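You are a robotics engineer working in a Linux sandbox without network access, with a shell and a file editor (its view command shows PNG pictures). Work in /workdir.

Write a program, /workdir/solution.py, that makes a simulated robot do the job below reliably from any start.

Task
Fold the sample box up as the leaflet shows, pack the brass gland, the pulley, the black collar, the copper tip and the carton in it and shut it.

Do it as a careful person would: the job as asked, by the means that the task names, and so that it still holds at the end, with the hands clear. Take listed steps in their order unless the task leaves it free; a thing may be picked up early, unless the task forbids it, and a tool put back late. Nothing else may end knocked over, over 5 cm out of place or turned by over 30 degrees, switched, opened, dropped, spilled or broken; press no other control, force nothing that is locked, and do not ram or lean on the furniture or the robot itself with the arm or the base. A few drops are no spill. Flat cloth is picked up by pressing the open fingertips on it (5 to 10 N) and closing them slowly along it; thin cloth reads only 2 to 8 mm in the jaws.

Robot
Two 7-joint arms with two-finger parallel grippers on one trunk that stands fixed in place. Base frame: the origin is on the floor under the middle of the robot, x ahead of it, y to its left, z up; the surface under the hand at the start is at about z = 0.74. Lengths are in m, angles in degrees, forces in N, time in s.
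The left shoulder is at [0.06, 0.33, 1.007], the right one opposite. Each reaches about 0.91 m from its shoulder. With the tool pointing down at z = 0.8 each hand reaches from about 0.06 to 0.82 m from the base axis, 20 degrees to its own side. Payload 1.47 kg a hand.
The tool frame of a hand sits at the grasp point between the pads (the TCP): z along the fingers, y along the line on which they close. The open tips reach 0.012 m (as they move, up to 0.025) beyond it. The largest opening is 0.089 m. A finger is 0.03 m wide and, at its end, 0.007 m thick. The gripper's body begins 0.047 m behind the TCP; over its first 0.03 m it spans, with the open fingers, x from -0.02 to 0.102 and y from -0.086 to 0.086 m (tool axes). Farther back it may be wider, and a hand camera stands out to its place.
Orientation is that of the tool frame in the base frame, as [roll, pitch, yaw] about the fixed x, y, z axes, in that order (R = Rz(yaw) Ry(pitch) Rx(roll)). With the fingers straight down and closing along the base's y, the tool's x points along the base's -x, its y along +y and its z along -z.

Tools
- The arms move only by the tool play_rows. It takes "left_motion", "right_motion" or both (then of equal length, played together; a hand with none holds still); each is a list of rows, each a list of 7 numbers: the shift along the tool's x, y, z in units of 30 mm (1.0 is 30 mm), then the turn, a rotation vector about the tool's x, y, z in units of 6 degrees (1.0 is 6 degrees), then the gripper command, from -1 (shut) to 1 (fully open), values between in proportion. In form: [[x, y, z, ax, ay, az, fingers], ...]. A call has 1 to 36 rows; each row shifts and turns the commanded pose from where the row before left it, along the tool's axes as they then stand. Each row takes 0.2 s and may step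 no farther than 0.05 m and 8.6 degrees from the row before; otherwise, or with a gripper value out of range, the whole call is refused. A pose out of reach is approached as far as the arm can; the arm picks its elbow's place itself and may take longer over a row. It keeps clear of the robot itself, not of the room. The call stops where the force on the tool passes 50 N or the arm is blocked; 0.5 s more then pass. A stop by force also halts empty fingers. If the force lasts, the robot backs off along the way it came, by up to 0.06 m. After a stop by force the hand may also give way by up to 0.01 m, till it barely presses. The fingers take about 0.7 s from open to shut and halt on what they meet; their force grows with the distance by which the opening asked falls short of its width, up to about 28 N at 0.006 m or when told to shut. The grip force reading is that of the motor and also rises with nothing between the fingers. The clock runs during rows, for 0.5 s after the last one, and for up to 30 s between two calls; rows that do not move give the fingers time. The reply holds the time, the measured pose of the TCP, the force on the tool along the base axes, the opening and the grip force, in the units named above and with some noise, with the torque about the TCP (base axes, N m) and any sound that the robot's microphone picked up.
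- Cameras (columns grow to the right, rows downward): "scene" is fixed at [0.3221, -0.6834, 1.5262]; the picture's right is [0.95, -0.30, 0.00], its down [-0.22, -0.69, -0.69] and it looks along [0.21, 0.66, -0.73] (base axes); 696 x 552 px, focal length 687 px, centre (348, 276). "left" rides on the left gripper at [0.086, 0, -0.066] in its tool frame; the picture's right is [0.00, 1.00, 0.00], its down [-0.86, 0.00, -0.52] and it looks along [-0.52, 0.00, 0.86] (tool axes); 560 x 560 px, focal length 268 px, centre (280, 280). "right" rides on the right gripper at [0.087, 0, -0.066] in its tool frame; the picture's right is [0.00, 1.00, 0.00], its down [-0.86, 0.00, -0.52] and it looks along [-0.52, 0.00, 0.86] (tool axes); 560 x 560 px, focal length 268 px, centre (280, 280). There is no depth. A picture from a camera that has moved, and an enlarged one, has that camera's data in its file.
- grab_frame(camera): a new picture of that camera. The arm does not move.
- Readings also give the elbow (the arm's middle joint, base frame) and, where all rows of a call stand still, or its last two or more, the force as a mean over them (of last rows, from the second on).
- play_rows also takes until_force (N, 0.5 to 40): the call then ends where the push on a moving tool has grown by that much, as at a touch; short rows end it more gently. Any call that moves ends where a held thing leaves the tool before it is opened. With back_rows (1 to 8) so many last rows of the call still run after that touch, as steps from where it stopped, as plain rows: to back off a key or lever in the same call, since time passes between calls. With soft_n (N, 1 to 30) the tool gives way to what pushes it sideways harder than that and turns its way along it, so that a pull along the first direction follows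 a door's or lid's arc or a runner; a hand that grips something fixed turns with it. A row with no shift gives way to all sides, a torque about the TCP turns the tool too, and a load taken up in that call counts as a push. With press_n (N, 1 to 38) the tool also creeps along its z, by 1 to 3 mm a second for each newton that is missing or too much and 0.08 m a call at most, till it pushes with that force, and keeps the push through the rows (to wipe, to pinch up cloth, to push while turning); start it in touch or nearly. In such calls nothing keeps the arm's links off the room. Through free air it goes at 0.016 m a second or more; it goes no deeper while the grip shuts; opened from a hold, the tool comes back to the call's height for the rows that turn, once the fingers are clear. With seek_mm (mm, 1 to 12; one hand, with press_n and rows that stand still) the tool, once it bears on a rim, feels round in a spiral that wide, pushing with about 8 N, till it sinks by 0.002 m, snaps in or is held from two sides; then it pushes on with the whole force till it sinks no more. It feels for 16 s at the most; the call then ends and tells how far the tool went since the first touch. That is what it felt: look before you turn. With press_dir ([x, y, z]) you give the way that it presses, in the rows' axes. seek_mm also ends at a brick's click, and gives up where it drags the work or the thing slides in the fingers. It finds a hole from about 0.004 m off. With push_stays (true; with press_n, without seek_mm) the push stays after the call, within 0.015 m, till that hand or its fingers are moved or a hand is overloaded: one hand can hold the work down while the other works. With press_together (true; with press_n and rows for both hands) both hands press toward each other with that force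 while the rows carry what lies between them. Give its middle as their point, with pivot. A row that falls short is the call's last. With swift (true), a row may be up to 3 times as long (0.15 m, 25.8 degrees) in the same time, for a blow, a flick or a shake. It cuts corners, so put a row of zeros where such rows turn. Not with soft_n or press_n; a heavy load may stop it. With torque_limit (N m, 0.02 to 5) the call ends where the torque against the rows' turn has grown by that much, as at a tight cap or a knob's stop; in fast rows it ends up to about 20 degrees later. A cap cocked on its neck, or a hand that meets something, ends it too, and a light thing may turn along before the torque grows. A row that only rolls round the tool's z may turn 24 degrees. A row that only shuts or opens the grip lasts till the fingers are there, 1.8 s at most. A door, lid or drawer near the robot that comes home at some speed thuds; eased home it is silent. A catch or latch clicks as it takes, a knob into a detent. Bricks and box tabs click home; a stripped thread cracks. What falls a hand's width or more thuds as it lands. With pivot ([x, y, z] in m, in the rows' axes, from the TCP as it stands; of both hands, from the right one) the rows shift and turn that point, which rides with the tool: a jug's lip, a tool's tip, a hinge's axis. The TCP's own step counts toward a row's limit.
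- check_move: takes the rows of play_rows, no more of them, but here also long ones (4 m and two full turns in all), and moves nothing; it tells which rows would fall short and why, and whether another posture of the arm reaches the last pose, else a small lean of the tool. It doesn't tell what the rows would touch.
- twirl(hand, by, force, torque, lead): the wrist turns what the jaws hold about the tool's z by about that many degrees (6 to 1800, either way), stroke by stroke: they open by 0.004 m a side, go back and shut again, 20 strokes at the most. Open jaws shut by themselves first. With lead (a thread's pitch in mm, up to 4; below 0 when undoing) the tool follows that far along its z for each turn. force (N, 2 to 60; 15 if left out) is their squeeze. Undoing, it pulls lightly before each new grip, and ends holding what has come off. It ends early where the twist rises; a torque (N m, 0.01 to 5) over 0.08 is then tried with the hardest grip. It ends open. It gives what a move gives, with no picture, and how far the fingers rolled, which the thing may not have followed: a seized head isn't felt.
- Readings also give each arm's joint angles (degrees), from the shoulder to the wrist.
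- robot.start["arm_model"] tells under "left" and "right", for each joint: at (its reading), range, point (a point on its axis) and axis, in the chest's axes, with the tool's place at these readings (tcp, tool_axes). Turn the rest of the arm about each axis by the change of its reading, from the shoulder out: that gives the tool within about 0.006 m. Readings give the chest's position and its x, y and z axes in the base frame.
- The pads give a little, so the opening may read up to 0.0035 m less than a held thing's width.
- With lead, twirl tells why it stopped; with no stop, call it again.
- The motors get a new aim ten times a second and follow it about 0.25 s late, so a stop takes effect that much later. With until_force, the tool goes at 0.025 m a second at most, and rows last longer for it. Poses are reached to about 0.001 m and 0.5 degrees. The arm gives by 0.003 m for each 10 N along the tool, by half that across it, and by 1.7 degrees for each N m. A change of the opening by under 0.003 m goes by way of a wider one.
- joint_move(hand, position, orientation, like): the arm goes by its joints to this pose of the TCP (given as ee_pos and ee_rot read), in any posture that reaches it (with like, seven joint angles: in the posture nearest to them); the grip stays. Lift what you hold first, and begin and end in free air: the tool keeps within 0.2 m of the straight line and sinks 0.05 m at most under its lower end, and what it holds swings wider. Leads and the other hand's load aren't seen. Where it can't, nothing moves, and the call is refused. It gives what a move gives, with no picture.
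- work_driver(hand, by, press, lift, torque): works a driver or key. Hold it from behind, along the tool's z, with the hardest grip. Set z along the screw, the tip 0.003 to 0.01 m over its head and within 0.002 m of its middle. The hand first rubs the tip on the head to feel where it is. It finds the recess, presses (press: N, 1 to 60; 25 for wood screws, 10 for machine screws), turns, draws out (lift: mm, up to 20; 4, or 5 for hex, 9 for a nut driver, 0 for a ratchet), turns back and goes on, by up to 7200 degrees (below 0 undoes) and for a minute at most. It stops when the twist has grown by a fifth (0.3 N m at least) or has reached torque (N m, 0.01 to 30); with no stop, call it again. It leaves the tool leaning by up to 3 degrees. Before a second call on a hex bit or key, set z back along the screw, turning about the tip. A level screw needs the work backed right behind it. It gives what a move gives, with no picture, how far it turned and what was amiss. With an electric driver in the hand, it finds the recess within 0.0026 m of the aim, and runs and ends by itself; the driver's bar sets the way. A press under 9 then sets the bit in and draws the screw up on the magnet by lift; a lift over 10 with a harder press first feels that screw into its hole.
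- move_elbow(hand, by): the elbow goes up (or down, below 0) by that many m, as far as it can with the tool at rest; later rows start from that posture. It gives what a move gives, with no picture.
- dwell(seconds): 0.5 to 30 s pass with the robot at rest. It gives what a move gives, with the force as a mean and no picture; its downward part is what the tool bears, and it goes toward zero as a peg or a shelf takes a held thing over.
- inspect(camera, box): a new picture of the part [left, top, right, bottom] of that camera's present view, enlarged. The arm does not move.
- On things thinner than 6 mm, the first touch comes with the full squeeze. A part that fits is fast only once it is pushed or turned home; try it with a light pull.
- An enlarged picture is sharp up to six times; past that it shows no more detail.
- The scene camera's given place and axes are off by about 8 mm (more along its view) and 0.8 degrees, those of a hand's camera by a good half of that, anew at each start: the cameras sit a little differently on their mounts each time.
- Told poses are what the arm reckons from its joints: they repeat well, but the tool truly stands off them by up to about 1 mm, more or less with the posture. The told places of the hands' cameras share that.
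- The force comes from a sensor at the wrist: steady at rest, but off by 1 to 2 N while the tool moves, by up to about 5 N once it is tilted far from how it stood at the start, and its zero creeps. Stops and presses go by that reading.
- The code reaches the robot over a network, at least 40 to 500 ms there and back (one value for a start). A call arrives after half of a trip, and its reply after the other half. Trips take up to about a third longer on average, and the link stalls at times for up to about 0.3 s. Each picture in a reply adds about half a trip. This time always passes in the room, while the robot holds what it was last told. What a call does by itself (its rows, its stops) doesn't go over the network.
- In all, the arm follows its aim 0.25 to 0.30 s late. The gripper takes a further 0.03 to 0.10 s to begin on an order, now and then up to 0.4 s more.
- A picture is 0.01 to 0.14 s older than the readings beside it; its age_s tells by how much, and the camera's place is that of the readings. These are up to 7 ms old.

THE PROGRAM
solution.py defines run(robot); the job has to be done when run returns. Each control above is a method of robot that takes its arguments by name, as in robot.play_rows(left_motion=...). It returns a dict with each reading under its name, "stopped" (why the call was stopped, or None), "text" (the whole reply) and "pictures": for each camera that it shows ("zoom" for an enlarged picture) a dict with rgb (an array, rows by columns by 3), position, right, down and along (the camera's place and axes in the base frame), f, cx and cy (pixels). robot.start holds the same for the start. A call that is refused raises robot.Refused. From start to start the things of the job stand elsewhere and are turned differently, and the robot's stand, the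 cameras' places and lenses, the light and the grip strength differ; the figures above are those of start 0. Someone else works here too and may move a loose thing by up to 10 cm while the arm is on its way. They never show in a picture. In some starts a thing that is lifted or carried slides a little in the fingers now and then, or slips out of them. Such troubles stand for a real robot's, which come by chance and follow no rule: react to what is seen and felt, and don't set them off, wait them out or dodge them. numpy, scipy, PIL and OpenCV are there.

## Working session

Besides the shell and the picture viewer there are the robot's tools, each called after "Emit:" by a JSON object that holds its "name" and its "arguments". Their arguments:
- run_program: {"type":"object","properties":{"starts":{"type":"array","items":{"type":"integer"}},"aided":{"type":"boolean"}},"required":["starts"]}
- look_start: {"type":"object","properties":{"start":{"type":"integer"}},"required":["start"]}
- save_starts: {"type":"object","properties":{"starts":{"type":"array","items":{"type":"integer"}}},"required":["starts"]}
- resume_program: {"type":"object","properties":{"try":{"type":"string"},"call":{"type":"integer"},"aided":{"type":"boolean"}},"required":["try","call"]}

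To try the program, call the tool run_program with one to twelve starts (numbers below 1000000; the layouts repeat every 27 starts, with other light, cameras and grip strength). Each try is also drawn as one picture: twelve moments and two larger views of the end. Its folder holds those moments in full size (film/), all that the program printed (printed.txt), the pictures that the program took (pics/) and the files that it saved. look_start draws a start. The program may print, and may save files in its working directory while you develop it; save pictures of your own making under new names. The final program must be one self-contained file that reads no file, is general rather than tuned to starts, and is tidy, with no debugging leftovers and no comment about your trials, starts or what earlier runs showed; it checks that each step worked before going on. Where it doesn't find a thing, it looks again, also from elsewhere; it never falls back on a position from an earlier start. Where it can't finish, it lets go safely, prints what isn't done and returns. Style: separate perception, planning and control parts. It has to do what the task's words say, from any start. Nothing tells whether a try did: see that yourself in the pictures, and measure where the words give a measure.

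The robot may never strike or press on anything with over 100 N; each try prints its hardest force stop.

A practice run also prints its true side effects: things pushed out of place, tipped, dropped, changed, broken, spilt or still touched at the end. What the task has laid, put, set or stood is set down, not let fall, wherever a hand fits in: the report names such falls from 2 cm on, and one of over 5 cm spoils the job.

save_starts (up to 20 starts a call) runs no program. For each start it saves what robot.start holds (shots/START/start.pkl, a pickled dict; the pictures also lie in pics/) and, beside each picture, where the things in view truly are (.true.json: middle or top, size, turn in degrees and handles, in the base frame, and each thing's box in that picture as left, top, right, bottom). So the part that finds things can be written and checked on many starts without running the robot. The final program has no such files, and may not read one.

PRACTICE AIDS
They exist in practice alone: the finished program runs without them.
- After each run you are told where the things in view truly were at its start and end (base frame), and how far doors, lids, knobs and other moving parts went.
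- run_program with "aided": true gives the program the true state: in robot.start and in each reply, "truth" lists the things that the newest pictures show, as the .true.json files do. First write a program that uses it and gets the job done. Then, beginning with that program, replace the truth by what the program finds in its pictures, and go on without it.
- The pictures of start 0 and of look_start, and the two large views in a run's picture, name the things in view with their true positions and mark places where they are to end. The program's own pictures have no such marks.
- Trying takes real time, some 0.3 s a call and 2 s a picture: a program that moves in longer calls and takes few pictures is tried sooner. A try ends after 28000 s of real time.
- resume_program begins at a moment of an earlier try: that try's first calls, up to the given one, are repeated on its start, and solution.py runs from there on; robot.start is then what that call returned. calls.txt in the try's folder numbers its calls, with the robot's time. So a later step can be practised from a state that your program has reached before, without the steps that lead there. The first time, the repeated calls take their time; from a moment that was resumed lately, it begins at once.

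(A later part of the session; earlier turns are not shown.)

```bash
cd /workdir; cat src/4_planning.py
```

```text
# ======================================================================================================
# Planning: poses for the folds (box frame), places for the box, grasps and places for the parts
# ======================================================================================================

Pose = namedtuple("Pose", "tcp axes gap")
Crease = namedtuple("Crease", "hinge outward length")
Slot = namedtuple("Slot", "u v closing")
Grasp = namedtuple("Grasp", "hand pose opening lean room")
Lookout = namedtuple("Lookout", "u height inward")

SIDE = {hand: Crease(vec(0, 86.6 * s, 1.5), s * V, 44.6) for hand, s in SIGN.items()}
WING = {hand: Crease(vec(190, 81.6 * s, 1.5), s * V, 36.9) for hand, s in SIGN.items()}
FLAP = Crease(vec(242.6, 0, 1.5), U, 35.5)
INNER_WALL = Crease(vec(-117.4, 0, 1.5), -U, 45.8)
BACK_HINGE = vec(69.2, 0, 1.5)
DOUBLE_WALL_U = -65.8
TIPPED = 82
TRAVEL_HEIGHT = 150
PRESS_POINTS = np.array([(u, s * v, CARD) for s in (1, -1) for u, v in ((-138, 40), (-40, 106), (40, 106), (180, 45))])

# In packing order: each slot leaves room for the fingers between the walls and the parts already there.
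SLOTS = {"pulley": Slot(-28, -20, 86), "carton": Slot(27, 30, 63), "black collar": Slot(-2, -57, 13),
         "brass gland": Slot(25, -29, 119), "copper tip": Slot(-22, 36, 87)}
GRIP_HEIGHT = {"pulley": 7, "carton": 7, "black collar": 6, "brass gland": 4.5, "copper tip": 9}


def bearing(angle):
    return vec(cos(angle), sin(angle), 0)


def tool_axes(camera, toward=U, lean=0.0):
    """Fingers down, the camera on the given side, the wrist leaning `toward` a side."""
    return turn(np.cross(W, toward), lean) @ np.column_stack([camera, np.cross(camera, W), -W])


def tip_pose(point, axes, gap, finger=None):
    """Puts the middle between the fingertips at a point, or else the tip of the pad on the side `finger`."""
    aside = 0 if finger is None else np.sign(axes[:, 1] @ finger) * gap / 2
    return Pose(np.asarray(point, float) - axes @ (0, aside, fingertip_reach(gap)), axes, gap)


def tip_of(pose, finger=None):
    return pose.tcp - tip_pose((0, 0, 0), pose.axes, pose.gap, finger).tcp


def shifted(pose, shift, gap=None):
    return Pose(pose.tcp + shift, pose.axes, pose.gap if gap is None else gap)


def raised(pose, height):
    """The same pose with the fingertips at that height."""
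    return shifted(pose, (height - tip_of(pose)[2]) * W)


def placed(frame, pose):
    return Pose(frame.to_base(pose.tcp), frame.axes @ pose.axes, pose.gap)


def seen_from(frame, pose):
    return Pose(frame.to_local(pose.tcp), frame.axes.T @ pose.axes, pose.gap)


def pinch_pose(point, axes, thickness=CARD):
    return tip_pose(point, axes, thickness)._replace(gap=0)


def spanning_pose(near, far, camera):
    """One fingertip at each of two points that lie one behind the other along u."""
    across = far - near
    return tip_pose((near + far) / 2, tool_axes(camera, -U, heading(across[::2])), np.linalg.norm(across))


def rest_pose(hand):
    return Pose(vec(340, 400 * SIGN[hand], 200), tool_axes(U), 60)


def upright_arm_pose(hand):
    return Pose(vec(520, 300 * SIGN[hand], 340), tool_axes(U), 60)


def watch_pose(hand, lookout):
    """Turned inward, the camera is nearly above the creases at the hand's side; else it sees the box's profile."""
    s, (u, height, inward) = SIGN[hand], lookout
    return Pose(vec(u, s * (150 if inward else 115), height), tool_axes(-s * V if inward else s * V), 88)


def holding_pose(u, v, camera, toward, lean):
    """Shut fingertips just over the card, ready to press it on the table."""
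    axes = tool_axes(camera, toward, lean)
    return tip_pose((u, v, CARD + 3 + np.abs(axes[2, :2]) @ (15, 5.5)), axes, 0)


def floor_holder_pose(hand):
    return holding_pose(0, 50 * SIGN[hand], U, SIGN[hand] * V, 12)


def lid_holder_pose(hand):
    return holding_pose(190, 44 * SIGN[hand], U, SIGN[hand] * V, 12)


def edge_pose(crease, camera, angle=0.0):
    """One pad on the table, a little beyond a panel's free edge."""
    point = (crease.hinge + (crease.length * cos(angle) + 7) * crease.outward) * (1, 1, 0)
    return tip_pose(point, tool_axes(camera, crease.outward, 6), 60, crease.outward)


def pad_push(crease, camera, angle, gap=None):
    """One pad behind a panel that stands at that angle."""
    lean, depth = np.interp(angle, (90, 135), (6, 16)), crease.length / 4.5
    axes = tool_axes(camera, crease.outward, lean)
    along, behind = (crease.outward * cos(a) + W * sin(a) for a in (angle, angle - 90))
    point = crease.hinge + CARD / 2 * behind + crease.length * along + depth * (
        axes[:, 2] if angle < 90 - lean else -along)
    return tip_pose(point, axes, gap or np.interp(angle, (50, 100), (60, 26)), crease.outward)


def ear_poses(hand, end, side_angle):
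    """The sweep that turns an ear (end -1: front, 1: back) flat on its side wall, the pinch and the release."""
    s, lean = SIGN[hand], 0.7 * (90 - side_angle)
    axes = tool_axes(U, s * V, lean)
    up, inward, outward = -axes[:, 2], vec(0, -s * cos(lean), sin(lean)), end * U
    hinge = vec(65.6 * end, 86.6 * s, 1.5) + 24 * up

    def behind_ear(angle, distance=CARD / 2):
        pad = 36 * sin(angle) - distance * cos(angle) - np.interp(angle, (70, 100), (17, 0))
        gap = 48 if angle < 110 else min(48, pad + 9)
        return tip_pose(hinge + outward * (36 * cos(angle) + distance * sin(angle) + 15) + inward * (pad - gap / 2),
                        axes, gap)
    sweep = [behind_ear(0, 14)] + [behind_ear(angle) for angle in range(0, 166, 15)]
    release = tip_pose(hinge - 20 * outward + 8 * inward, axes, 30)
    return sweep, pinch_pose(hinge - 20 * outward + 2.6 * inward, axes, 8), [release, shifted(release, 52 * up)]


def inner_wall_point(front, bend, distance):
    """A point in the inner wall, with the front wall raised by `front` and the inner wall bent on by `bend`."""
    def way(angle):
        return vec(-cos(angle), 0, sin(angle))
    return vec(-69.1, -15, 1.5) + 44.9 * way(front) + 6.8 * way(front + bend / 4) + distance * way(front + bend)


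def inner_wall_push(bend, gap):
    """One pad behind the inner wall's free edge."""
    axes = tool_axes(-V, -U, 6)
    return tip_pose(inner_wall_point(bend / 16, bend, 42.4) - CARD / 2 * U + 11 * axes[:, 2], axes, gap, -U)


def inner_wall_grip(front, bend, gap=0):
    """The fingers round the inner wall; while they are open, the outer pad lies on it."""
    axes = tool_axes(-V, -U, 90 - front - bend)
    point = inner_wall_point(front, bend, 20)
    return tip_pose(point - CARD / 2 * U, axes, gap, -U) if gap else pinch_pose(point, axes)


def ears_press(side_angle):
    """A fingertip on the upper edge of each back ear, with the sides at that angle."""
    v, w = 86.6 - 45.5 * sin(side_angle) + 35.9 * cos(side_angle), 45.5 * cos(side_angle) + 35.9 * sin(side_angle)
    return tip_pose((63, 0, w), tool_axes(U), min(2 * v - 12, 89))


def roll_pose(front, top, bend, height):
    """One fingertip on the inner wall, the other at that height on the front wall."""
    def way(angle):
        return vec(-cos(angle), 0, sin(angle))
    foot, inner = vec(-69.1, -15, 1.5), front + top + bend
    on_inner = foot + 44.9 * way(front) + 6.8 * way(front + top) + 30 * way(inner) + CARD / 2 * way(inner - 90)
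    return spanning_pose(foot + height * way(front) + CARD / 2 * way(front - 90), on_inner, -V)


def roll_over_poses(hanging_low):
    """The back of a finger tips the inner wall over, and its tip draws both walls on. The inner wall gets steeper
    only as the front wall rises: lying on the ears, it would drag them along."""
    landing = (-71, 52, 26) if hanging_low else (-64, 63, 26)
    tipping = [(-146, 58, 12), (-100, 69, 20), (-77, 68, 26), landing, (-55, 51, 24)]
    rolling = [(79, 14, 107, 29), (84, 14, 113, 24), (88, 16, 121, 20), (90, 35, 118, 18), (90, 55, 112, 16)]
    return ([tip_pose((u, -15, w), tool_axes(-V, -U, lean), 46, U) for u, w, lean in tipping],
            [roll_pose(*values) for values in rolling])


def double_wall_grip(v, height):
    """The right hand on the front wall, leaning away from the left arm."""
    return pinch_pose((DOUBLE_WALL_U, v, height), tool_axes(-V, -V, 12), 3 * CARD)


def front_holder_pose():
    return holding_pose(40, 40, U, vec(0.4, 1, 0), 16)


def flap_holder_pose():
    return holding_pose(145, 0, -U, -U, 20)


def latch_pose():
    return tip_pose((DOUBLE_WALL_U + 4, 60, 60), tool_axes(U, V, 35), 0)


def side_grip(hand, u, height, camera, lean):
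    """The fingers on the side wall, which they hold upright; the wrist leans toward the lid."""
    return pinch_pose((u, 86.8 * SIGN[hand], height), tool_axes(camera, U, lean))


def tipping_grip(angle):
    """The fingers on the left side wall, with the tray tipped by that angle toward the lid."""
    grip, bend = side_grip("left", 32, 24, -U, -22), turn(V, angle)
    return Pose(BACK_HINGE + bend @ (grip.tcp - BACK_HINGE), bend @ grip.axes, 0)


def lid_arc(holding):
    """The way down to a pose on the lid: the far edge of the fingertips takes the raised lid along."""
    far = (tip_of(holding) - BACK_HINGE) * U + 15 * U
    return [shifted(holding, turn(-V, angle) @ far - far) for angle in (42, 30, 20, 10)]


def tray_press(holding):
    """Shut fingertips just over the tray's floor, with the camera on the same side as in that pose."""
    return tip_pose((20, 0, CARD + 6), tool_axes(bearing(lean_and_heading(holding.axes)[1])), 0)


def lid_point(back, lid, distance):
    """A point on the lid's outer face; both angles count from the table."""
    def way(angle):
        return vec(cos(angle), 0, sin(angle))
    return BACK_HINGE + 45.1 * way(back) + distance * way(lid) + CARD / 2 * way(lid - 90)


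def lid_push(back, angle):
    """The far pad behind the lid."""
    lean = np.interp(angle, (110, 150), (6, 0))
    axes = tool_axes(V, U, lean)
    if angle < 90 - lean:
        point = lid_point(back, angle, 129) + 14 * axes[:, 2]
    else:
        point = lid_point(back, angle, np.interp(angle, (100, 150), (115, 92)))
    return tip_pose(point, axes, np.interp(angle, (90, 125), (70, 88)), U)


def tuck_pose(lid, flap, along_lid, along_flap):
    """One fingertip on the lid, the other behind the flap."""
    on_lid = lid_point(87, lid, along_lid)
    on_flap = lid_point(87, lid, 128.3) + turn(-V, lid) @ (CARD / 2 * W + turn(-V, flap) @ (along_flap, 0, -CARD / 2))
    return spanning_pose(on_flap, on_lid, V)


def tuck_poses():
    """The flap is bent in and led behind the front wall; then one fingertip alone takes the lid down."""
    tuck = [(155, 50, 97, 24), (155, 70, 92, 24), (155, 90, 88, 24), (156, 110, 85, 24), (161, 112, 85, 24),
            (165, 110, 85, 22), (168, 106, 85, 20)]
    down = [(168.5, 14, 50), (169, 12, 56), (170, 10, 63), (171, 8, 72), (174, 8, 75), (178, 8, 75), (183, 8, 75)]
    return [tuck_pose(*values) for values in tuck] + [
        tip_pose(lid_point(87, lid, 85), tool_axes(V, -U, lean), gap, U) for lid, lean, gap in down]


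def backstop_pose():
    """Both fingertips behind the back wall."""
    axes = tool_axes(U, U, 14)
    return tip_pose(vec(72.5, -10, 24) + 15 * axes[:, 0], axes, 70)


def slot_pose(name, slot, side=90):
    return tip_pose((slot.u, slot.v, CARD + GRIP_HEIGHT[name]), tool_axes(bearing(slot.closing + side)),
                    PARTS[name].width)


def look_in_pose():
    return Pose(vec(-60, 0, 125), tool_axes(U), 80)


# --- reach and room -----------------------------------------------------------------------------------

def shoulder(hand):
    return vec(60, 330 * SIGN[hand], 1007)


def wrist_offset(hand, pose):
    return pose.tcp - 247 * pose.axes[:, 2] - shoulder(hand)


def reach_margin(hand, pose):
    x, y, z = wrist_offset(hand, pose).T
    return 640 - np.hypot(np.hypot(x, y) - 76, z)


def lean_and_heading(axes):
    """Splits tool axes into a lean (a level rotation vector) and the side of the camera before leaning."""
    axis = np.cross(W, -axes[:, 2])
    lean = axis / max(np.linalg.norm(axis), 1e-9) * np.degrees(np.arccos(np.clip(-axes[2, 2], -1, 1)))
    return lean, heading(Rotation.from_rotvec(-np.radians(lean)).apply(axes[:, 0]))


def twist(hand, pose):
    """About how far the last joint is from its middle: it is there with the camera away from the shoulder."""
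    return wrap(lean_and_heading(pose.axes)[1] - heading(wrist_offset(hand, pose)))


def gripper_points(pose):
    tip, half = fingertip_reach(pose.gap), pose.gap / 2
    profile = [(0, 0), (6, 0), (13, 9), (20, 20), (26, 30), (29, 35), (32, 40), (44, 58), (44, 70)]
    points = [(x, s * (half + y), tip - z) for x in (-15, 0, 15) for s in (-1, 1) for y, z in profile]
    points += itertools.product((-50, 45, 104), (-16, 16), (-60, -95))
    points += itertools.product((-42, 42), (-50, 50), (-47, -150, -250))
    return np.array(points, float) @ pose.axes.T + pose.tcp


def distances(points, solid):
    """How far points are at least from a solid, taken as an upright prism; below zero inside it."""
    outline = cv2.convexHull(solid[:, :2].astype(np.float32))[:, 0].astype(float)
    sides = np.roll(outline, -1, axis=0) - outline
    normals = sides[:, ::-1] * (1, -1) / np.maximum(np.linalg.norm(sides, axis=1, keepdims=True), 1e-9)
    beside = (points[..., :2] @ normals.T - (outline * normals).sum(1)).max(-1)
    return np.maximum(beside, points[..., 2] - solid[:, 2].max())


def clearance(points, solids):
    return min((distances(points, solid).min() for solid in solids), default=999.0)


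def standing_solids(table):
    return [ROOM.to_base(prism(outline, 0, 300)) for outline in table.obstacles]


def rim_of(points, spacing):
    """Points on the table all round the hull of the given ones."""
    corners = cv2.convexHull(np.array(points, np.float32)[:, :2].copy())[:, 0]
    return np.array([(*(a + (b - a) * t), 0) for a, b in zip(corners, np.roll(corners, -1, axis=0))
                     for t in np.arange(0, 1, spacing / max(np.linalg.norm(b - a), spacing))])


def blank_rim():
    return rim_of(np.vstack(joined(box_solids({}))), 25)


# --- where the box is worked on -----------------------------------------------------------------------

Station = namedtuple("Station", "place lookout area")


def choose_place(table, poses, card, least_x, wanted):
    """The place for the box, near the wanted one, at which these poses are in reach and clear of obstacles."""
    points = np.vstack([card] + [gripper_points(pose) for _, pose in poses])
    obstacles = standing_solids(table)

    def merit(place):
        reach = min(reach_margin(hand, placed(place, pose)) for hand, pose in poses)
        room = clearance(place.to_base(points), obstacles)
        return (min(reach, 20) + 3 * min(reach - 3, 0) + min(room, 35) + 3 * min(room - 5, 0)
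                - 0.05 * np.linalg.norm(place.xy - wanted))
    return max((Place(least_x + dx, y, 0.0) for dx in range(0, 121, 10) for y in range(-80, 221, 10)), key=merit)


def choose_stations(table, blank):
    """Places for three stages: the tray; the back wall and the lid, with the box near enough to reach; packing."""
    def both(make, *values):
        return [(hand, make(hand, *values)) for hand in HANDS]
    over_tray, over_lid, beside_box = Lookout(30, 140, True), Lookout(130, 180, True), Lookout(45, 180, False)
    poses = both(lambda hand: edge_pose(SIDE[hand], U)) + both(lambda hand: ear_poses(hand, 1, 80)[0][0])
    poses += both(floor_holder_pose) + both(watch_pose, over_tray) + both(watch_pose, over_tray._replace(inward=False))
    poses += [("right", inner_wall_grip(90, 30)), ("left", ears_press(76))]
    least_x = max(440, table.near + 180)
    walls = choose_place(table, poses, blank_rim(), least_x, (least_x, np.clip(blank.y, 0, 100)))

    poses = both(lambda hand: raised(edge_pose(WING[hand], U), TRAVEL_HEIGHT)) + both(lid_holder_pose)
    poses += both(watch_pose, over_lid) + [("left", shifted(tipping_grip(TIPPED), 15 * U))]
    poses += [("left", raised(edge_pose(FLAP, V), height)) for height in (0, TRAVEL_HEIGHT)]
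    least_x = max(370, table.near + 75)
    flaps = choose_place(table, poses, blank_rim(), max(330, table.near - 20), (least_x, walls.y))

    poses = both(lambda hand: tip_pose((27, -57 if hand == "left" else 36, 10), tool_axes(U), 40))
    poses += [("left", shifted(lid_push(30, 30), (22, 0, 70))), ("right", shifted(backstop_pose(), 25 * U))]
    packing = choose_place(table, poses, np.zeros((1, 3)), least_x, flaps.xy)
    return [Station(walls, over_tray, rectangle(-215, 150, -185, 185) + rectangle(150, 295, -135, 135)),
            Station(flaps, over_lid, rectangle(-110, 240, -165, 165) + rectangle(240, 325, -80, 80)),
            Station(packing, beside_box, rectangle(-110, 260, -130, 130))]


def work_area(stations):
    """Solids over the part of the table on which the box and the hands round it will move."""
    areas = [station.place.to_base(prism(station.area, 0, 100)) for station in stations]
    return [np.vstack(pair) for pair in zip(areas, areas[1:] or areas)]


def swept_area(way):
    areas = [place.to_base(blank_rim() + 100 * W) for place in way]
    return [np.vstack(pair) for pair in zip(areas, areas[1:])]


def press_pairs(place, table):
    """Which of the PRESS_POINTS the left hand (rows) and the right hand (columns) can press at the same time."""
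    points = place.to_base(PRESS_POINTS)
    free = points[:, 0] > max(table.near + 15, 240)
    for solid in standing_solids(table):
        free &= distances(points + 45 * U, solid) > 85
    left, right = (free & (reach_margin(hand, tip_pose(points + 80 * W, DOWN, 0)) > 5) for hand in HANDS)
    apart = points[:, None] - points
    return left[:, None] & right & (apart[..., 1] > 110) & (np.linalg.norm(apart, axis=-1) > 200)


def plan_stroke(way, table):
    """How far along its way both hands, pressing on the blank, can take it, and their poses for that, row by row.
    They aim a little beyond the end, because the arms give way to the blank's drag."""
    lasting = np.cumprod([press_pairs(place, table) for place in way], axis=0).sum(0)
    way = way[:lasting.max()]
    if len(way) < 2:
        raise Trouble("the hands do not reach the blank together")
    middle = way[len(way) // 2]
    y = middle.to_base(PRESS_POINTS)[:, 1]
    points = PRESS_POINTS[list(np.unravel_index(np.argmax(1000 * lasting + y[:, None] - y), lasting.shape))]
    places = way[:1]
    for a, b in itertools.pairwise(way):
        count = int(np.linalg.norm(b.to_base(points) - a.to_base(points), axis=1).max() / 6) + 1
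        places += [Place(*key) for key in np.linspace(a, b, count + 1)[1:]]
    stroke = {hand: [placed(place, tip_pose(point, tool_axes(bearing(-middle.yaw)), 0)) for place in places]
              for hand, point in zip(HANDS, points)}
    for poses in stroke.values():
        step = poses[-1].tcp - poses[-2].tcp
        poses[-1] = shifted(poses[-1], 5 * step / max(np.linalg.norm(step), 2.5))
    return way[-1], stroke


def plan_slide(box, goal, table, parts=()):
    """The places that the blank passes: it is turned on the way or, if need be, aside."""
    def way(via, angle):
        def at(middle, yaw):
            return Place(*(middle - 56 * bearing(yaw)[:2]), yaw)
        keys = [(*place.to_base(56 * U)[:2], box.yaw + a) for place, a in ((box, 0), (goal, angle))]
        if via is not None:
            keys[1:1] = [(*via, box.yaw), (*via, box.yaw + angle)]
        keys, places = np.array(keys), [box]
        for a, b in zip(keys, keys[1:]):
            count = int(max(np.linalg.norm((b - a)[:2]) / 40, abs(b - a)[2] / 12)) + 1
            places += [at(key[:2], key[2]) for key in np.linspace(a, b, count + 1)[1:]]
        return places

    def cost(places):
        rims = np.array([place.to_base(rim) for place in places])
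        cramped = sum(np.maximum(25 - distances(rims, solid).min(1), 0).sum() for solid in standing_solids(table))
        cramped += sum(np.clip(15 - distances(rims, solid).min(1), 0, 15).max() for solid in parts)
        overhang = np.maximum(table.near - rims[..., 0].min(1), 0).max()
        unreached = sum(not (a & b).any() for a, b in itertools.pairwise(press_pairs(p, table) for p in places))
        return 10 * (cramped + 50 * unreached + max(190 - rims[..., 0].min(), 0)) + overhang + 3 * len(places)
    rim, angle = blank_rim(), wrap(goal.yaw - box.yaw)
    vias = [None] + list(itertools.product(table.near + np.arange(100, 301, 40), range(-160, 281, 40)))
    angles = [angle] if abs(angle) < 120 else [angle, angle - 360 * np.sign(angle)]
    return min((way(via, a) for via in vias for a in angles), key=cost)


# --- the parts ----------------------------------------------------------------------------------------

def plan_grasp(name, place, floor, solids, hands=HANDS):
    """The grasp with most room round the fingers; the hand leans toward its shoulder only to reach far out."""
    part = PARTS[name]
    point = vec(place.x, place.y, floor + GRIP_HEIGHT[name])

    def grasps():
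        for hand, angle in itertools.product(hands, place.yaw + np.arange(0, 360, part.period or 15)):
            for lean in range(0, 28, 3):
                axes = tool_axes(bearing(angle), shoulder(hand) - point, lean)
                pose = tip_pose(point + max(15 * abs(axes[2, 0]) - 3, 0) * W, axes, part.width)
                if reach_margin(hand, placed(ROOM, shifted(pose, 70 * W))) > 4:
                    break
            for opening in (part.width + 24, part.width + 12):
                room = clearance(gripper_points(placed(ROOM, pose._replace(gap=opening))), solids)
                yield Grasp(hand, pose, opening, lean, room)

    def merit(grasp):
        pose = placed(ROOM, grasp.pose)
        reach = reach_margin(grasp.hand, pose)
        return (min(grasp.room, 12) + 0.3 * (grasp.opening - part.width)
                + 0.02 * SIGN[grasp.hand] * place.y + min(reach - 20, 0) - 100 * abs(pose.axes[2, 1])
                - 0.01 * abs(twist(grasp.hand, pose)) - max(abs(twist(grasp.hand, pose)) - 150, 0))
    return max(grasps(), key=merit)


def fence(u0, u1, v):
    """Solids as high as the walls, all round a rectangle of the box's floor."""
    return [prism(rectangle(*sides), 0, 47) for sides in (
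        (-999, u0, -999, 999), (u1, 999, -999, 999), (-999, 999, v, 999), (-999, 999, -999, -v))]


WALLS = fence(-60.8, 64.2, 85)
FREE_FLOOR = fence(-55, 64, 79)


def lies_in_box(name, place, box):
    """Whether the part stands clear of where the lid's flap and wings go."""
    return clearance(box.to_local(np.vstack(part_solids(name, place))), FREE_FLOOR) > -2


def choose_slot(name, solids):
    """The part's own slot or, if something is in its way, the nearest place with room for it and the fingers."""
    part, own = PARTS[name], SLOTS[name]

    def room(spots, closing):
        pose = slot_pose(name, Slot(0, 0, closing))._replace(gap=part.width + 7)
        body = rim_of(part.outline, 8) @ turn(W, closing + 90).T + CARD * W
        return np.min([distances(spots[:, None] + points, solid).min(1) for points, limits in (
            (body, FREE_FLOOR), (gripper_points(pose), WALLS)) for solid in limits + solids], axis=0)
    if room(vec(own.u, own.v, 0)[None], own.closing)[0] > -1:
        return own
    spots = np.array(list(itertools.product(range(-42, 51, 4), range(-66, 67, 4), [0])))
    closings = own.closing + np.arange(-90, 90, 15)
    merits = np.array([np.minimum(room(spots, closing), 2.5) - 0.003 * abs(closing - own.closing)
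                       for closing in closings]) - 0.02 * np.linalg.norm(spots[:, :2] - own[:2], axis=1)
    turned, spot = np.unravel_index(np.argmax(merits), merits.shape)
    return Slot(*spots[spot, :2], closings[turned])


def plan_packing(hand, name, box, solids):
    """The hand with a part at its place in the box, with the camera on the side that twists the wrist less."""
    slot = choose_slot(name, [box.to_local(solid) for solid in solids])
    poses = [slot_pose(name, slot, side) for side in (90, -90)]
    return min(poses, key=lambda pose: abs(twist(hand, placed(box, pose))))


def way_into_box(start, goal):
    """From beside or behind the lid, the way leads along the box's side first."""
    u, v, _ = start.tcp
    if abs(v) < 90 and u < 90:
        return []
    return [start._replace(tcp=vec(u, np.sign(v) * max(abs(v), 190), 0)),
            goal._replace(tcp=vec(goal.tcp[0], np.sign(v) * 170, 0))]


def parking_spot(hand, start, table, keep_free, others):
    """The nearest spot, easy for this hand to reach, that is clear of the work and of other things."""
    grid = Grid(max(table.near + 50, 280), table.far - 60, table.right + 50, table.left - 50, 10)
    points = grid.points(0).reshape(-1, 3)
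    cost = 0.3 * np.linalg.norm(points[:, :2] - start, axis=1)
    for solids, room in ((keep_free, 45), (others, 75), (standing_solids(table), 130)):
        for solid in solids:
            cost += 5 * np.maximum(room - distances(points, solid), 0)
    cost += 5 * np.maximum(np.linalg.norm((points - shoulder(hand))[:, :2], axis=1) - 600, 0)
    cost += 5 * np.maximum(-SIGN[hand] * points[:, 1], 0)
    return points[np.argmin(cost), :2]
```

```bash
cd /workdir; cat src/5_control.py; cat runs/102_start24/printed.txt; cat runs/102_start26/printed.txt
```

```text
# ======================================================================================================
# Control
# ======================================================================================================

MAX_ROWS = 36
MAX_TURN = 8.0
GIVE = 0.55
UPRIGHT_ARM_JOINTS = [4, -3, 0, 98, 0, 85, 0]


class Slipped(Trouble):
    """A part left the fingers."""


class OutOfReach(Trouble):
    """An arm has come to the end of its reach or of a joint."""


class Arms:
    """Turns poses in the base frame into rows, and keeps track of where each hand has been told to be."""

    def __init__(self, robot):
        self.robot, self.reply = robot, robot.start
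        self.aim = {hand: self.measured(hand) for hand in HANDS}
        self.force_zero = {hand: np.zeros(3) for hand in HANDS}
        self.carrying = None
        self.clicks = 0

    def measured(self, hand):
        return Pose(1000 * vec(*self.reply[hand + "_ee_pos"]),
                    Rotation.from_euler("xyz", self.reply[hand + "_ee_rot"], degrees=True).as_matrix(),
                    min(1000 * self.reply[hand + "_finger_gap"], 89))

    def force(self, hand):
        return vec(*self.reply[hand + "_ft_force"]) - self.force_zero[hand]

    def picture(self, hand):
        return self.robot.grab_frame(camera=hand)["pictures"][hand]

    def steps(self, hand, poses, stride, free):
        """Cuts the way through the poses into rows. In free air the hand turns the way its wrist allows."""
        last, way = self.aim[hand], []
        joint = SIGN[hand] * self.reply[hand + "_joint angles"][6]
        twisted = joint + wrap(twist(hand, last) - joint)
        for pose in poses:
            (lean, side), (next_lean, next_side) = lean_and_heading(last.axes), lean_and_heading(pose.axes)
            roll = wrap(next_side - side)
            twisted += roll - wrap(heading(wrist_offset(hand, pose)) - heading(wrist_offset(hand, last)))
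            if free and abs(twisted) > 180:
                roll, twisted = roll - 360 * np.sign(twisted), wrap(twisted)
            bend = np.linalg.norm(next_lean - lean)
            count = int(max(np.linalg.norm(pose.tcp - last.tcp) / stride, (abs(roll) + bend) / MAX_TURN)) + 1
            for t in np.arange(1, count + 1) / count:
                tilt = Rotation.from_rotvec(np.radians(lean + t * (next_lean - lean))).as_matrix()
                way.append(Pose(last.tcp + t * (pose.tcp - last.tcp), tilt @ tool_axes(bearing(side + t * roll)),
                                last.gap + t * (pose.gap - last.gap)))
            last = pose
        gap = self.aim[hand].gap
        for index, pose in enumerate(way):
            gap = pose.gap if abs(pose.gap - gap) > 3.05 or pose.gap == 0 else gap
            way[index] = pose._replace(gap=gap)
        return way

    def rows(self, hand, way):
        rows = []
        for last, pose in zip([self.aim[hand]] + way, way):
            rotation = Rotation.from_matrix(last.axes.T @ pose.axes).as_rotvec(degrees=True)
            rows.append([*((pose.tcp - last.tcp) @ last.axes / 30), *(rotation / 6), min(pose.gap / 44.5 - 1, 1)])
        return np.array(rows).tolist()

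    def play(self, paths, stride=40, free=False, **options):
        """Moves the hands through their poses. Tells whether a touch that was asked for ended the move."""
        ways = {hand: self.steps(hand, poses, stride, free) for hand, poses in paths.items()}
        length = max(map(len, ways.values())) + free
        ways = {hand: way + way[-1:] * (length - len(way)) for hand, way in ways.items()}
        done = 0
        while done < length:
            batch = {hand: way[done:done + MAX_ROWS] for hand, way in ways.items()}
            try:
                self.reply = self.robot.play_rows(
                    **{hand + "_motion": self.rows(hand, way) for hand, way in batch.items()}, **options)
            except self.robot.Refused as refusal:
                raise Trouble(f"a move was refused: {refusal}") from refusal
            self.clicks += sum(heard.count("click") for heard in re.findall("heard:.*", self.reply["text"]))
            stop = self.reply["stopped"]
            if not stop:
                self.check_reach({hand: way[-1] for hand, way in batch.items()})
                for hand, way in batch.items():
                    self.arrive(hand, way[-1], free and done + MAX_ROWS >= length, options)
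                done += MAX_ROWS
                continue
            row = int((re.findall(r"row (\d+)", stop) or [1])[0])
            touched = "as much as was asked" in stop
            for hand, way in batch.items():
                self.halt(hand, way[:row], touched)
            if touched:
                return True
            if "held thing left" not in stop:
                raise Trouble(stop)
            if self.carrying:
                raise Slipped(f"the {self.carrying} left the fingers")
            return self.play({hand: way[done + row - 1:] for hand, way in ways.items()}, stride, free, **options)
        return False

    def check_reach(self, targets):
        short = re.search(r"(left|right) hand out of reach", self.reply["text"])
        if short and any(np.linalg.norm(self.measured(hand).tcp - target.tcp) > 5 for hand, target in targets.items()):
            self.aim.update({hand: self.measured(hand)._replace(gap=target.gap) for hand, target in targets.items()})
            raise OutOfReach(f"the {short[1]} hand does not reach a pose")

    def arrive(self, hand, target, free, options):
        """Corrects the reckoning of the told pose by the measured one, where that can be done."""
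        measured, force = self.measured(hand), self.force(hand)
        miss = measured.tcp - target.tcp
        self.aim[hand] = target
        if "press_n" in options:
            direction = target.axes @ options["press_dir"]
            self.aim[hand] = shifted(target, direction * (direction @ (miss - GIVE * force)))
        elif free:
            self.force_zero[hand] = self.force_zero[hand] + force
            error = Rotation.from_matrix(target.axes.T @ measured.axes).as_rotvec()
            trust = 1 if np.linalg.norm(miss) > 1.2 else 0.3
            self.aim[hand] = Pose(target.tcp + trust * miss,
                                  target.axes @ Rotation.from_rotvec(0.3 * error).as_matrix(), target.gap)
        elif np.linalg.norm(miss - GIVE * force) > 2 + 0.4 * np.linalg.norm(force):
            self.aim[hand] = shifted(target, miss - GIVE * force)

    def halt(self, hand, way, on_line):
        """After a stop the told pose is the measured one or, after a touch, the nearest one on the way."""
        measured, nearest = self.measured(hand), []
        for last, pose in zip([self.aim[hand]] + way, way):
            leg = pose.tcp - last.tcp
            nearest.append(shifted(pose, -leg * np.clip((pose.tcp - measured.tcp) @ leg / max(leg @ leg, 1e-9), 0, 1)))
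        self.aim[hand] = (min(nearest, key=lambda pose: np.linalg.norm(pose.tcp - measured.tcp)) if on_line
                          else measured._replace(gap=way[-1].gap))

    def travel(self, frame, **paths):
        """Moves one hand or both through free air."""
        self.play({hand: [placed(frame, pose) for pose in poses] for hand, poses in paths.items()}, 45, True)

    def is_wound(self, hand):
        """Whether the shoulder's joints have wound up against each other, which costs reach."""
        return abs(self.reply[hand + "_joint angles"][2]) > 50

    def unwind(self, hand):
        """With the upper arm upright, these joints can turn back while the tool stays nearly at rest."""
        Hand(self, hand, ROOM).rise(200)
        self.travel(ROOM, **{hand: [upright_arm_pose(hand)]})
        self.reply = self.robot.move_elbow(hand=hand, by=0.3)
        self.reply = self.robot.joint_move(hand=hand, position=self.reply[hand + "_ee_pos"],
                                           orientation=self.reply[hand + "_ee_rot"], like=UPRIGHT_ARM_JOINTS)
        self.aim[hand] = self.measured(hand)._replace(gap=self.aim[hand].gap)


class Hand:
    """One hand, with poses and directions given in a frame on the table."""

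    def __init__(self, arms, name, frame):
        self.arms, self.name, self.frame = arms, name, frame

    @property
    def aim(self):
        return seen_from(self.frame, self.arms.aim[self.name])

    @property
    def pose(self):
        return seen_from(self.frame, self.arms.measured(self.name))

    @property
    def force(self):
        return self.arms.force(self.name) @ self.frame.axes

    @property
    def grips(self):
        """Whether something keeps the fingers from closing as far as they were told."""
        return self.pose.gap > self.aim.gap + (3 if self.aim.gap else 1.5)

    def travel(self, *poses):
        self.arms.travel(self.frame, **{self.name: poses})

    def move(self, *poses, stride=40, **options):
        return self.arms.play({self.name: [placed(self.frame, pose) for pose in poses]}, stride, **options)

    def feel(self, shift, force):
        """Moves slowly, at most that far, and tells whether it touched something."""
        return self.move(shifted(self.aim, shift), stride=4, until_force=force)

    def press(self, direction, force, poses=None, **options):
        direction = (direction / np.linalg.norm(direction)) @ self.aim.axes
        self.move(*(poses or [self.aim] * 6), press_n=force, press_dir=direction.tolist(), **options)

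    def grip(self, gap):
        self.move(*[self.aim._replace(gap=gap)] * 2)
        return self.pose.gap

    def squeeze(self):
        """Shuts the fingers and keeps on till what they hold has stopped giving way."""
        gap, last = self.grip(0), np.inf
        while last - gap > 0.3:
            gap, last = self.grip(0), gap
        return gap

    def rise(self, height):
        """Goes straight up or, where the arm cannot, up and a little toward the shoulder."""
        try:
            self.travel(raised(self.aim, max(height, tip_of(self.aim)[2])))
        except OutOfReach:
            inward = bearing(heading(self.frame.to_local(shoulder(self.name)) - self.aim.tcp))
            self.travel(raised(shifted(self.aim, 70 * inward), height))

    @contextmanager
    def holding_down(self, pose, force, brace=0 * U, height=CARD, arc=()):
        """Presses the card on the table, braced toward a side; the hand comes and goes from above or along an arc.
        The press is slanted toward the shoulder, because the arm gives away from it under the load."""
        if arc:
            self.travel(raised(arc[0], TRAVEL_HEIGHT), arc[0])
            self.move(*arc[1:], pose, stride=10)
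        else:
            self.travel(raised(pose, 85), pose)
        outward = bearing(heading(wrist_offset(self.name, self.arms.aim[self.name])) - self.frame.yaw)
        direction = -W - 0.55 * outward + 0.2 * brace
        self.press(direction, force / np.linalg.norm(direction), [self.aim] * 8, push_stays=True)
        if not height - 5 < tip_of(self.pose)[2] < tip_of(pose)[2] or self.force[2] < force / 2:
            raise Trouble("the card is not held down")
        yield
        self.move(shifted(pose, -5 * direction), *arc[::-1], stride=10)
        self.rise(85)

    def pinch(self, pose, opening, thickness):
        """Comes steeply from above, shuts the fingers, and checks that they hold that much card."""
        self.travel(shifted(pose, 30 * W - 30 * pose.axes[:, 2], opening))
        self.move(pose._replace(gap=opening), stride=20)
        self.shut_on(thickness)

    def shut_on(self, thickness):
        gap = self.grip(0)
        if not thickness - 1.6 < gap < thickness + 2.5:
            raise Trouble(f"the fingers hold {gap:.1f} mm instead of {thickness:.0f} mm of card")

    def unpinch(self, opening=30, distance=60):
        self.grip(opening)
        self.travel(shifted(self.aim, -distance * self.aim.axes[:, 2]))

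    def lift_edge(self, crease, camera, angle):
        """Presses a pad on a panel's free edge and lifts it by friction. Gives the crease where it was felt."""
        start = edge_pose(crease, camera, angle)
        self.travel(raised(start, 80), raised(start, 36))
        if not self.feel(-39 * W, 2) or tip_of(self.pose, crease.outward)[2] > 2.5:
            raise Trouble("the fingertip does not find the table beside the card")
        self.move(shifted(self.aim, -0.5 * W))
        if not self.feel(-16 * crease.outward, 5):
            raise Trouble("the fingertip does not find the card's edge")
        self.press(-crease.outward, 13)
        felt = (tip_of(self.pose, crease.outward) - crease.hinge) @ crease.outward - crease.length * cos(angle)
        crease = crease._replace(hinge=crease.hinge + np.clip(felt + 1, -6, 6) * crease.outward)

        def edge(a):
            return crease.length * (crease.outward * cos(a) + W * sin(a))
        for low, high in itertools.pairwise(np.linspace(angle, 60, 5)):
            arc = [shifted(self.aim, edge(a) - edge(low)) for a in np.linspace(low, high, 5)[1:]]
            self.press(-edge((low + high) / 2), 13, arc)
            if np.linalg.norm(tip_of(self.pose, crease.outward) - crease.hinge) < crease.length - 9:
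                raise Trouble("the card's edge slid off the pad")
        self.travel(shifted(self.aim, 38 * crease.outward))
        return crease

    def fold_over(self, crease, camera, angle, limit, force):
        """Folds a panel from `angle` on past upright, so that it springs back to about upright."""
        if angle < 22:
            crease, angle = self.lift_edge(crease, camera, angle), 28
        else:
            self.travel(raised(shifted(pad_push(crease, camera, angle), 14 * crease.outward), 80))
        self.move(shifted(pad_push(crease, camera, angle), 8 * crease.outward))
        self.move(*[pad_push(crease, camera, a) for a in np.append(np.arange(angle, limit, 8), limit)])
        if force:
            self.press(-crease.outward * sin(limit) + W * cos(limit), force)
        self.move(*[pad_push(crease, camera, a, 26) for a in np.linspace(limit - 10, 0.42 * limit, 7)])
        self.rise(TRAVEL_HEIGHT)


pack the brass gland: the brass gland left the fingers
pack the brass gland: the brass gland left the fingers
pack the brass gland: the brass gland is not found
pack the brass gland: the brass gland is not found
pack the brass gland: the brass gland is not found
pack the brass gland: the brass gland is not found
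pack the brass gland: the brass gland is not found
Not done: pack the brass gland; pack the copper tip; shut the lid
fold the flap: the right hand does not reach a pose
fold the flap: the right hand does not reach a pose
shut the lid: the left hand does not reach a pose
while taking the hands clear: the left hand does not reach a pose
shut the lid: the left hand does not reach a pose
while taking the hands clear: the left hand does not reach a pose
shut the lid: the left hand does not reach a pose
while taking the hands clear: the left hand does not reach a pose
shut the lid: the left hand does not reach a pose
while taking the hands clear: the left hand does not reach a pose
shut the lid: the left hand does not reach a pose
while taking the hands clear: the left hand does not reach a pose
shut the lid: the left hand does not reach a pose
while taking the hands clear: the left hand does not reach a pose
shut the lid: the left hand does not reach a pose
while taking the hands clear: the left hand does not reach a pose
take the hands clear: the left hand does not reach a pose
while taking the hands clear: the left hand does not reach a pose
take the hands clear: the left hand does not reach a pose
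while taking the hands clear: the left hand does not reach a pose
take the hands clear: the left hand does not reach a pose
while taking the hands clear: the left hand does not reach a pose
take the hands clear: the left hand does not reach a pose
while taking the hands clear: the left hand does not reach a pose
take the hands clear: the left hand does not reach a pose
while taking the hands clear: the left hand does not reach a pose
take the hands clear: the left hand does not reach a pose
while taking the hands clear: the left hand does not reach a pose
take the hands clear: the left hand does not reach a pose
while taking the hands clear: the left hand does not reach a pose
Not done: shut the lid
```

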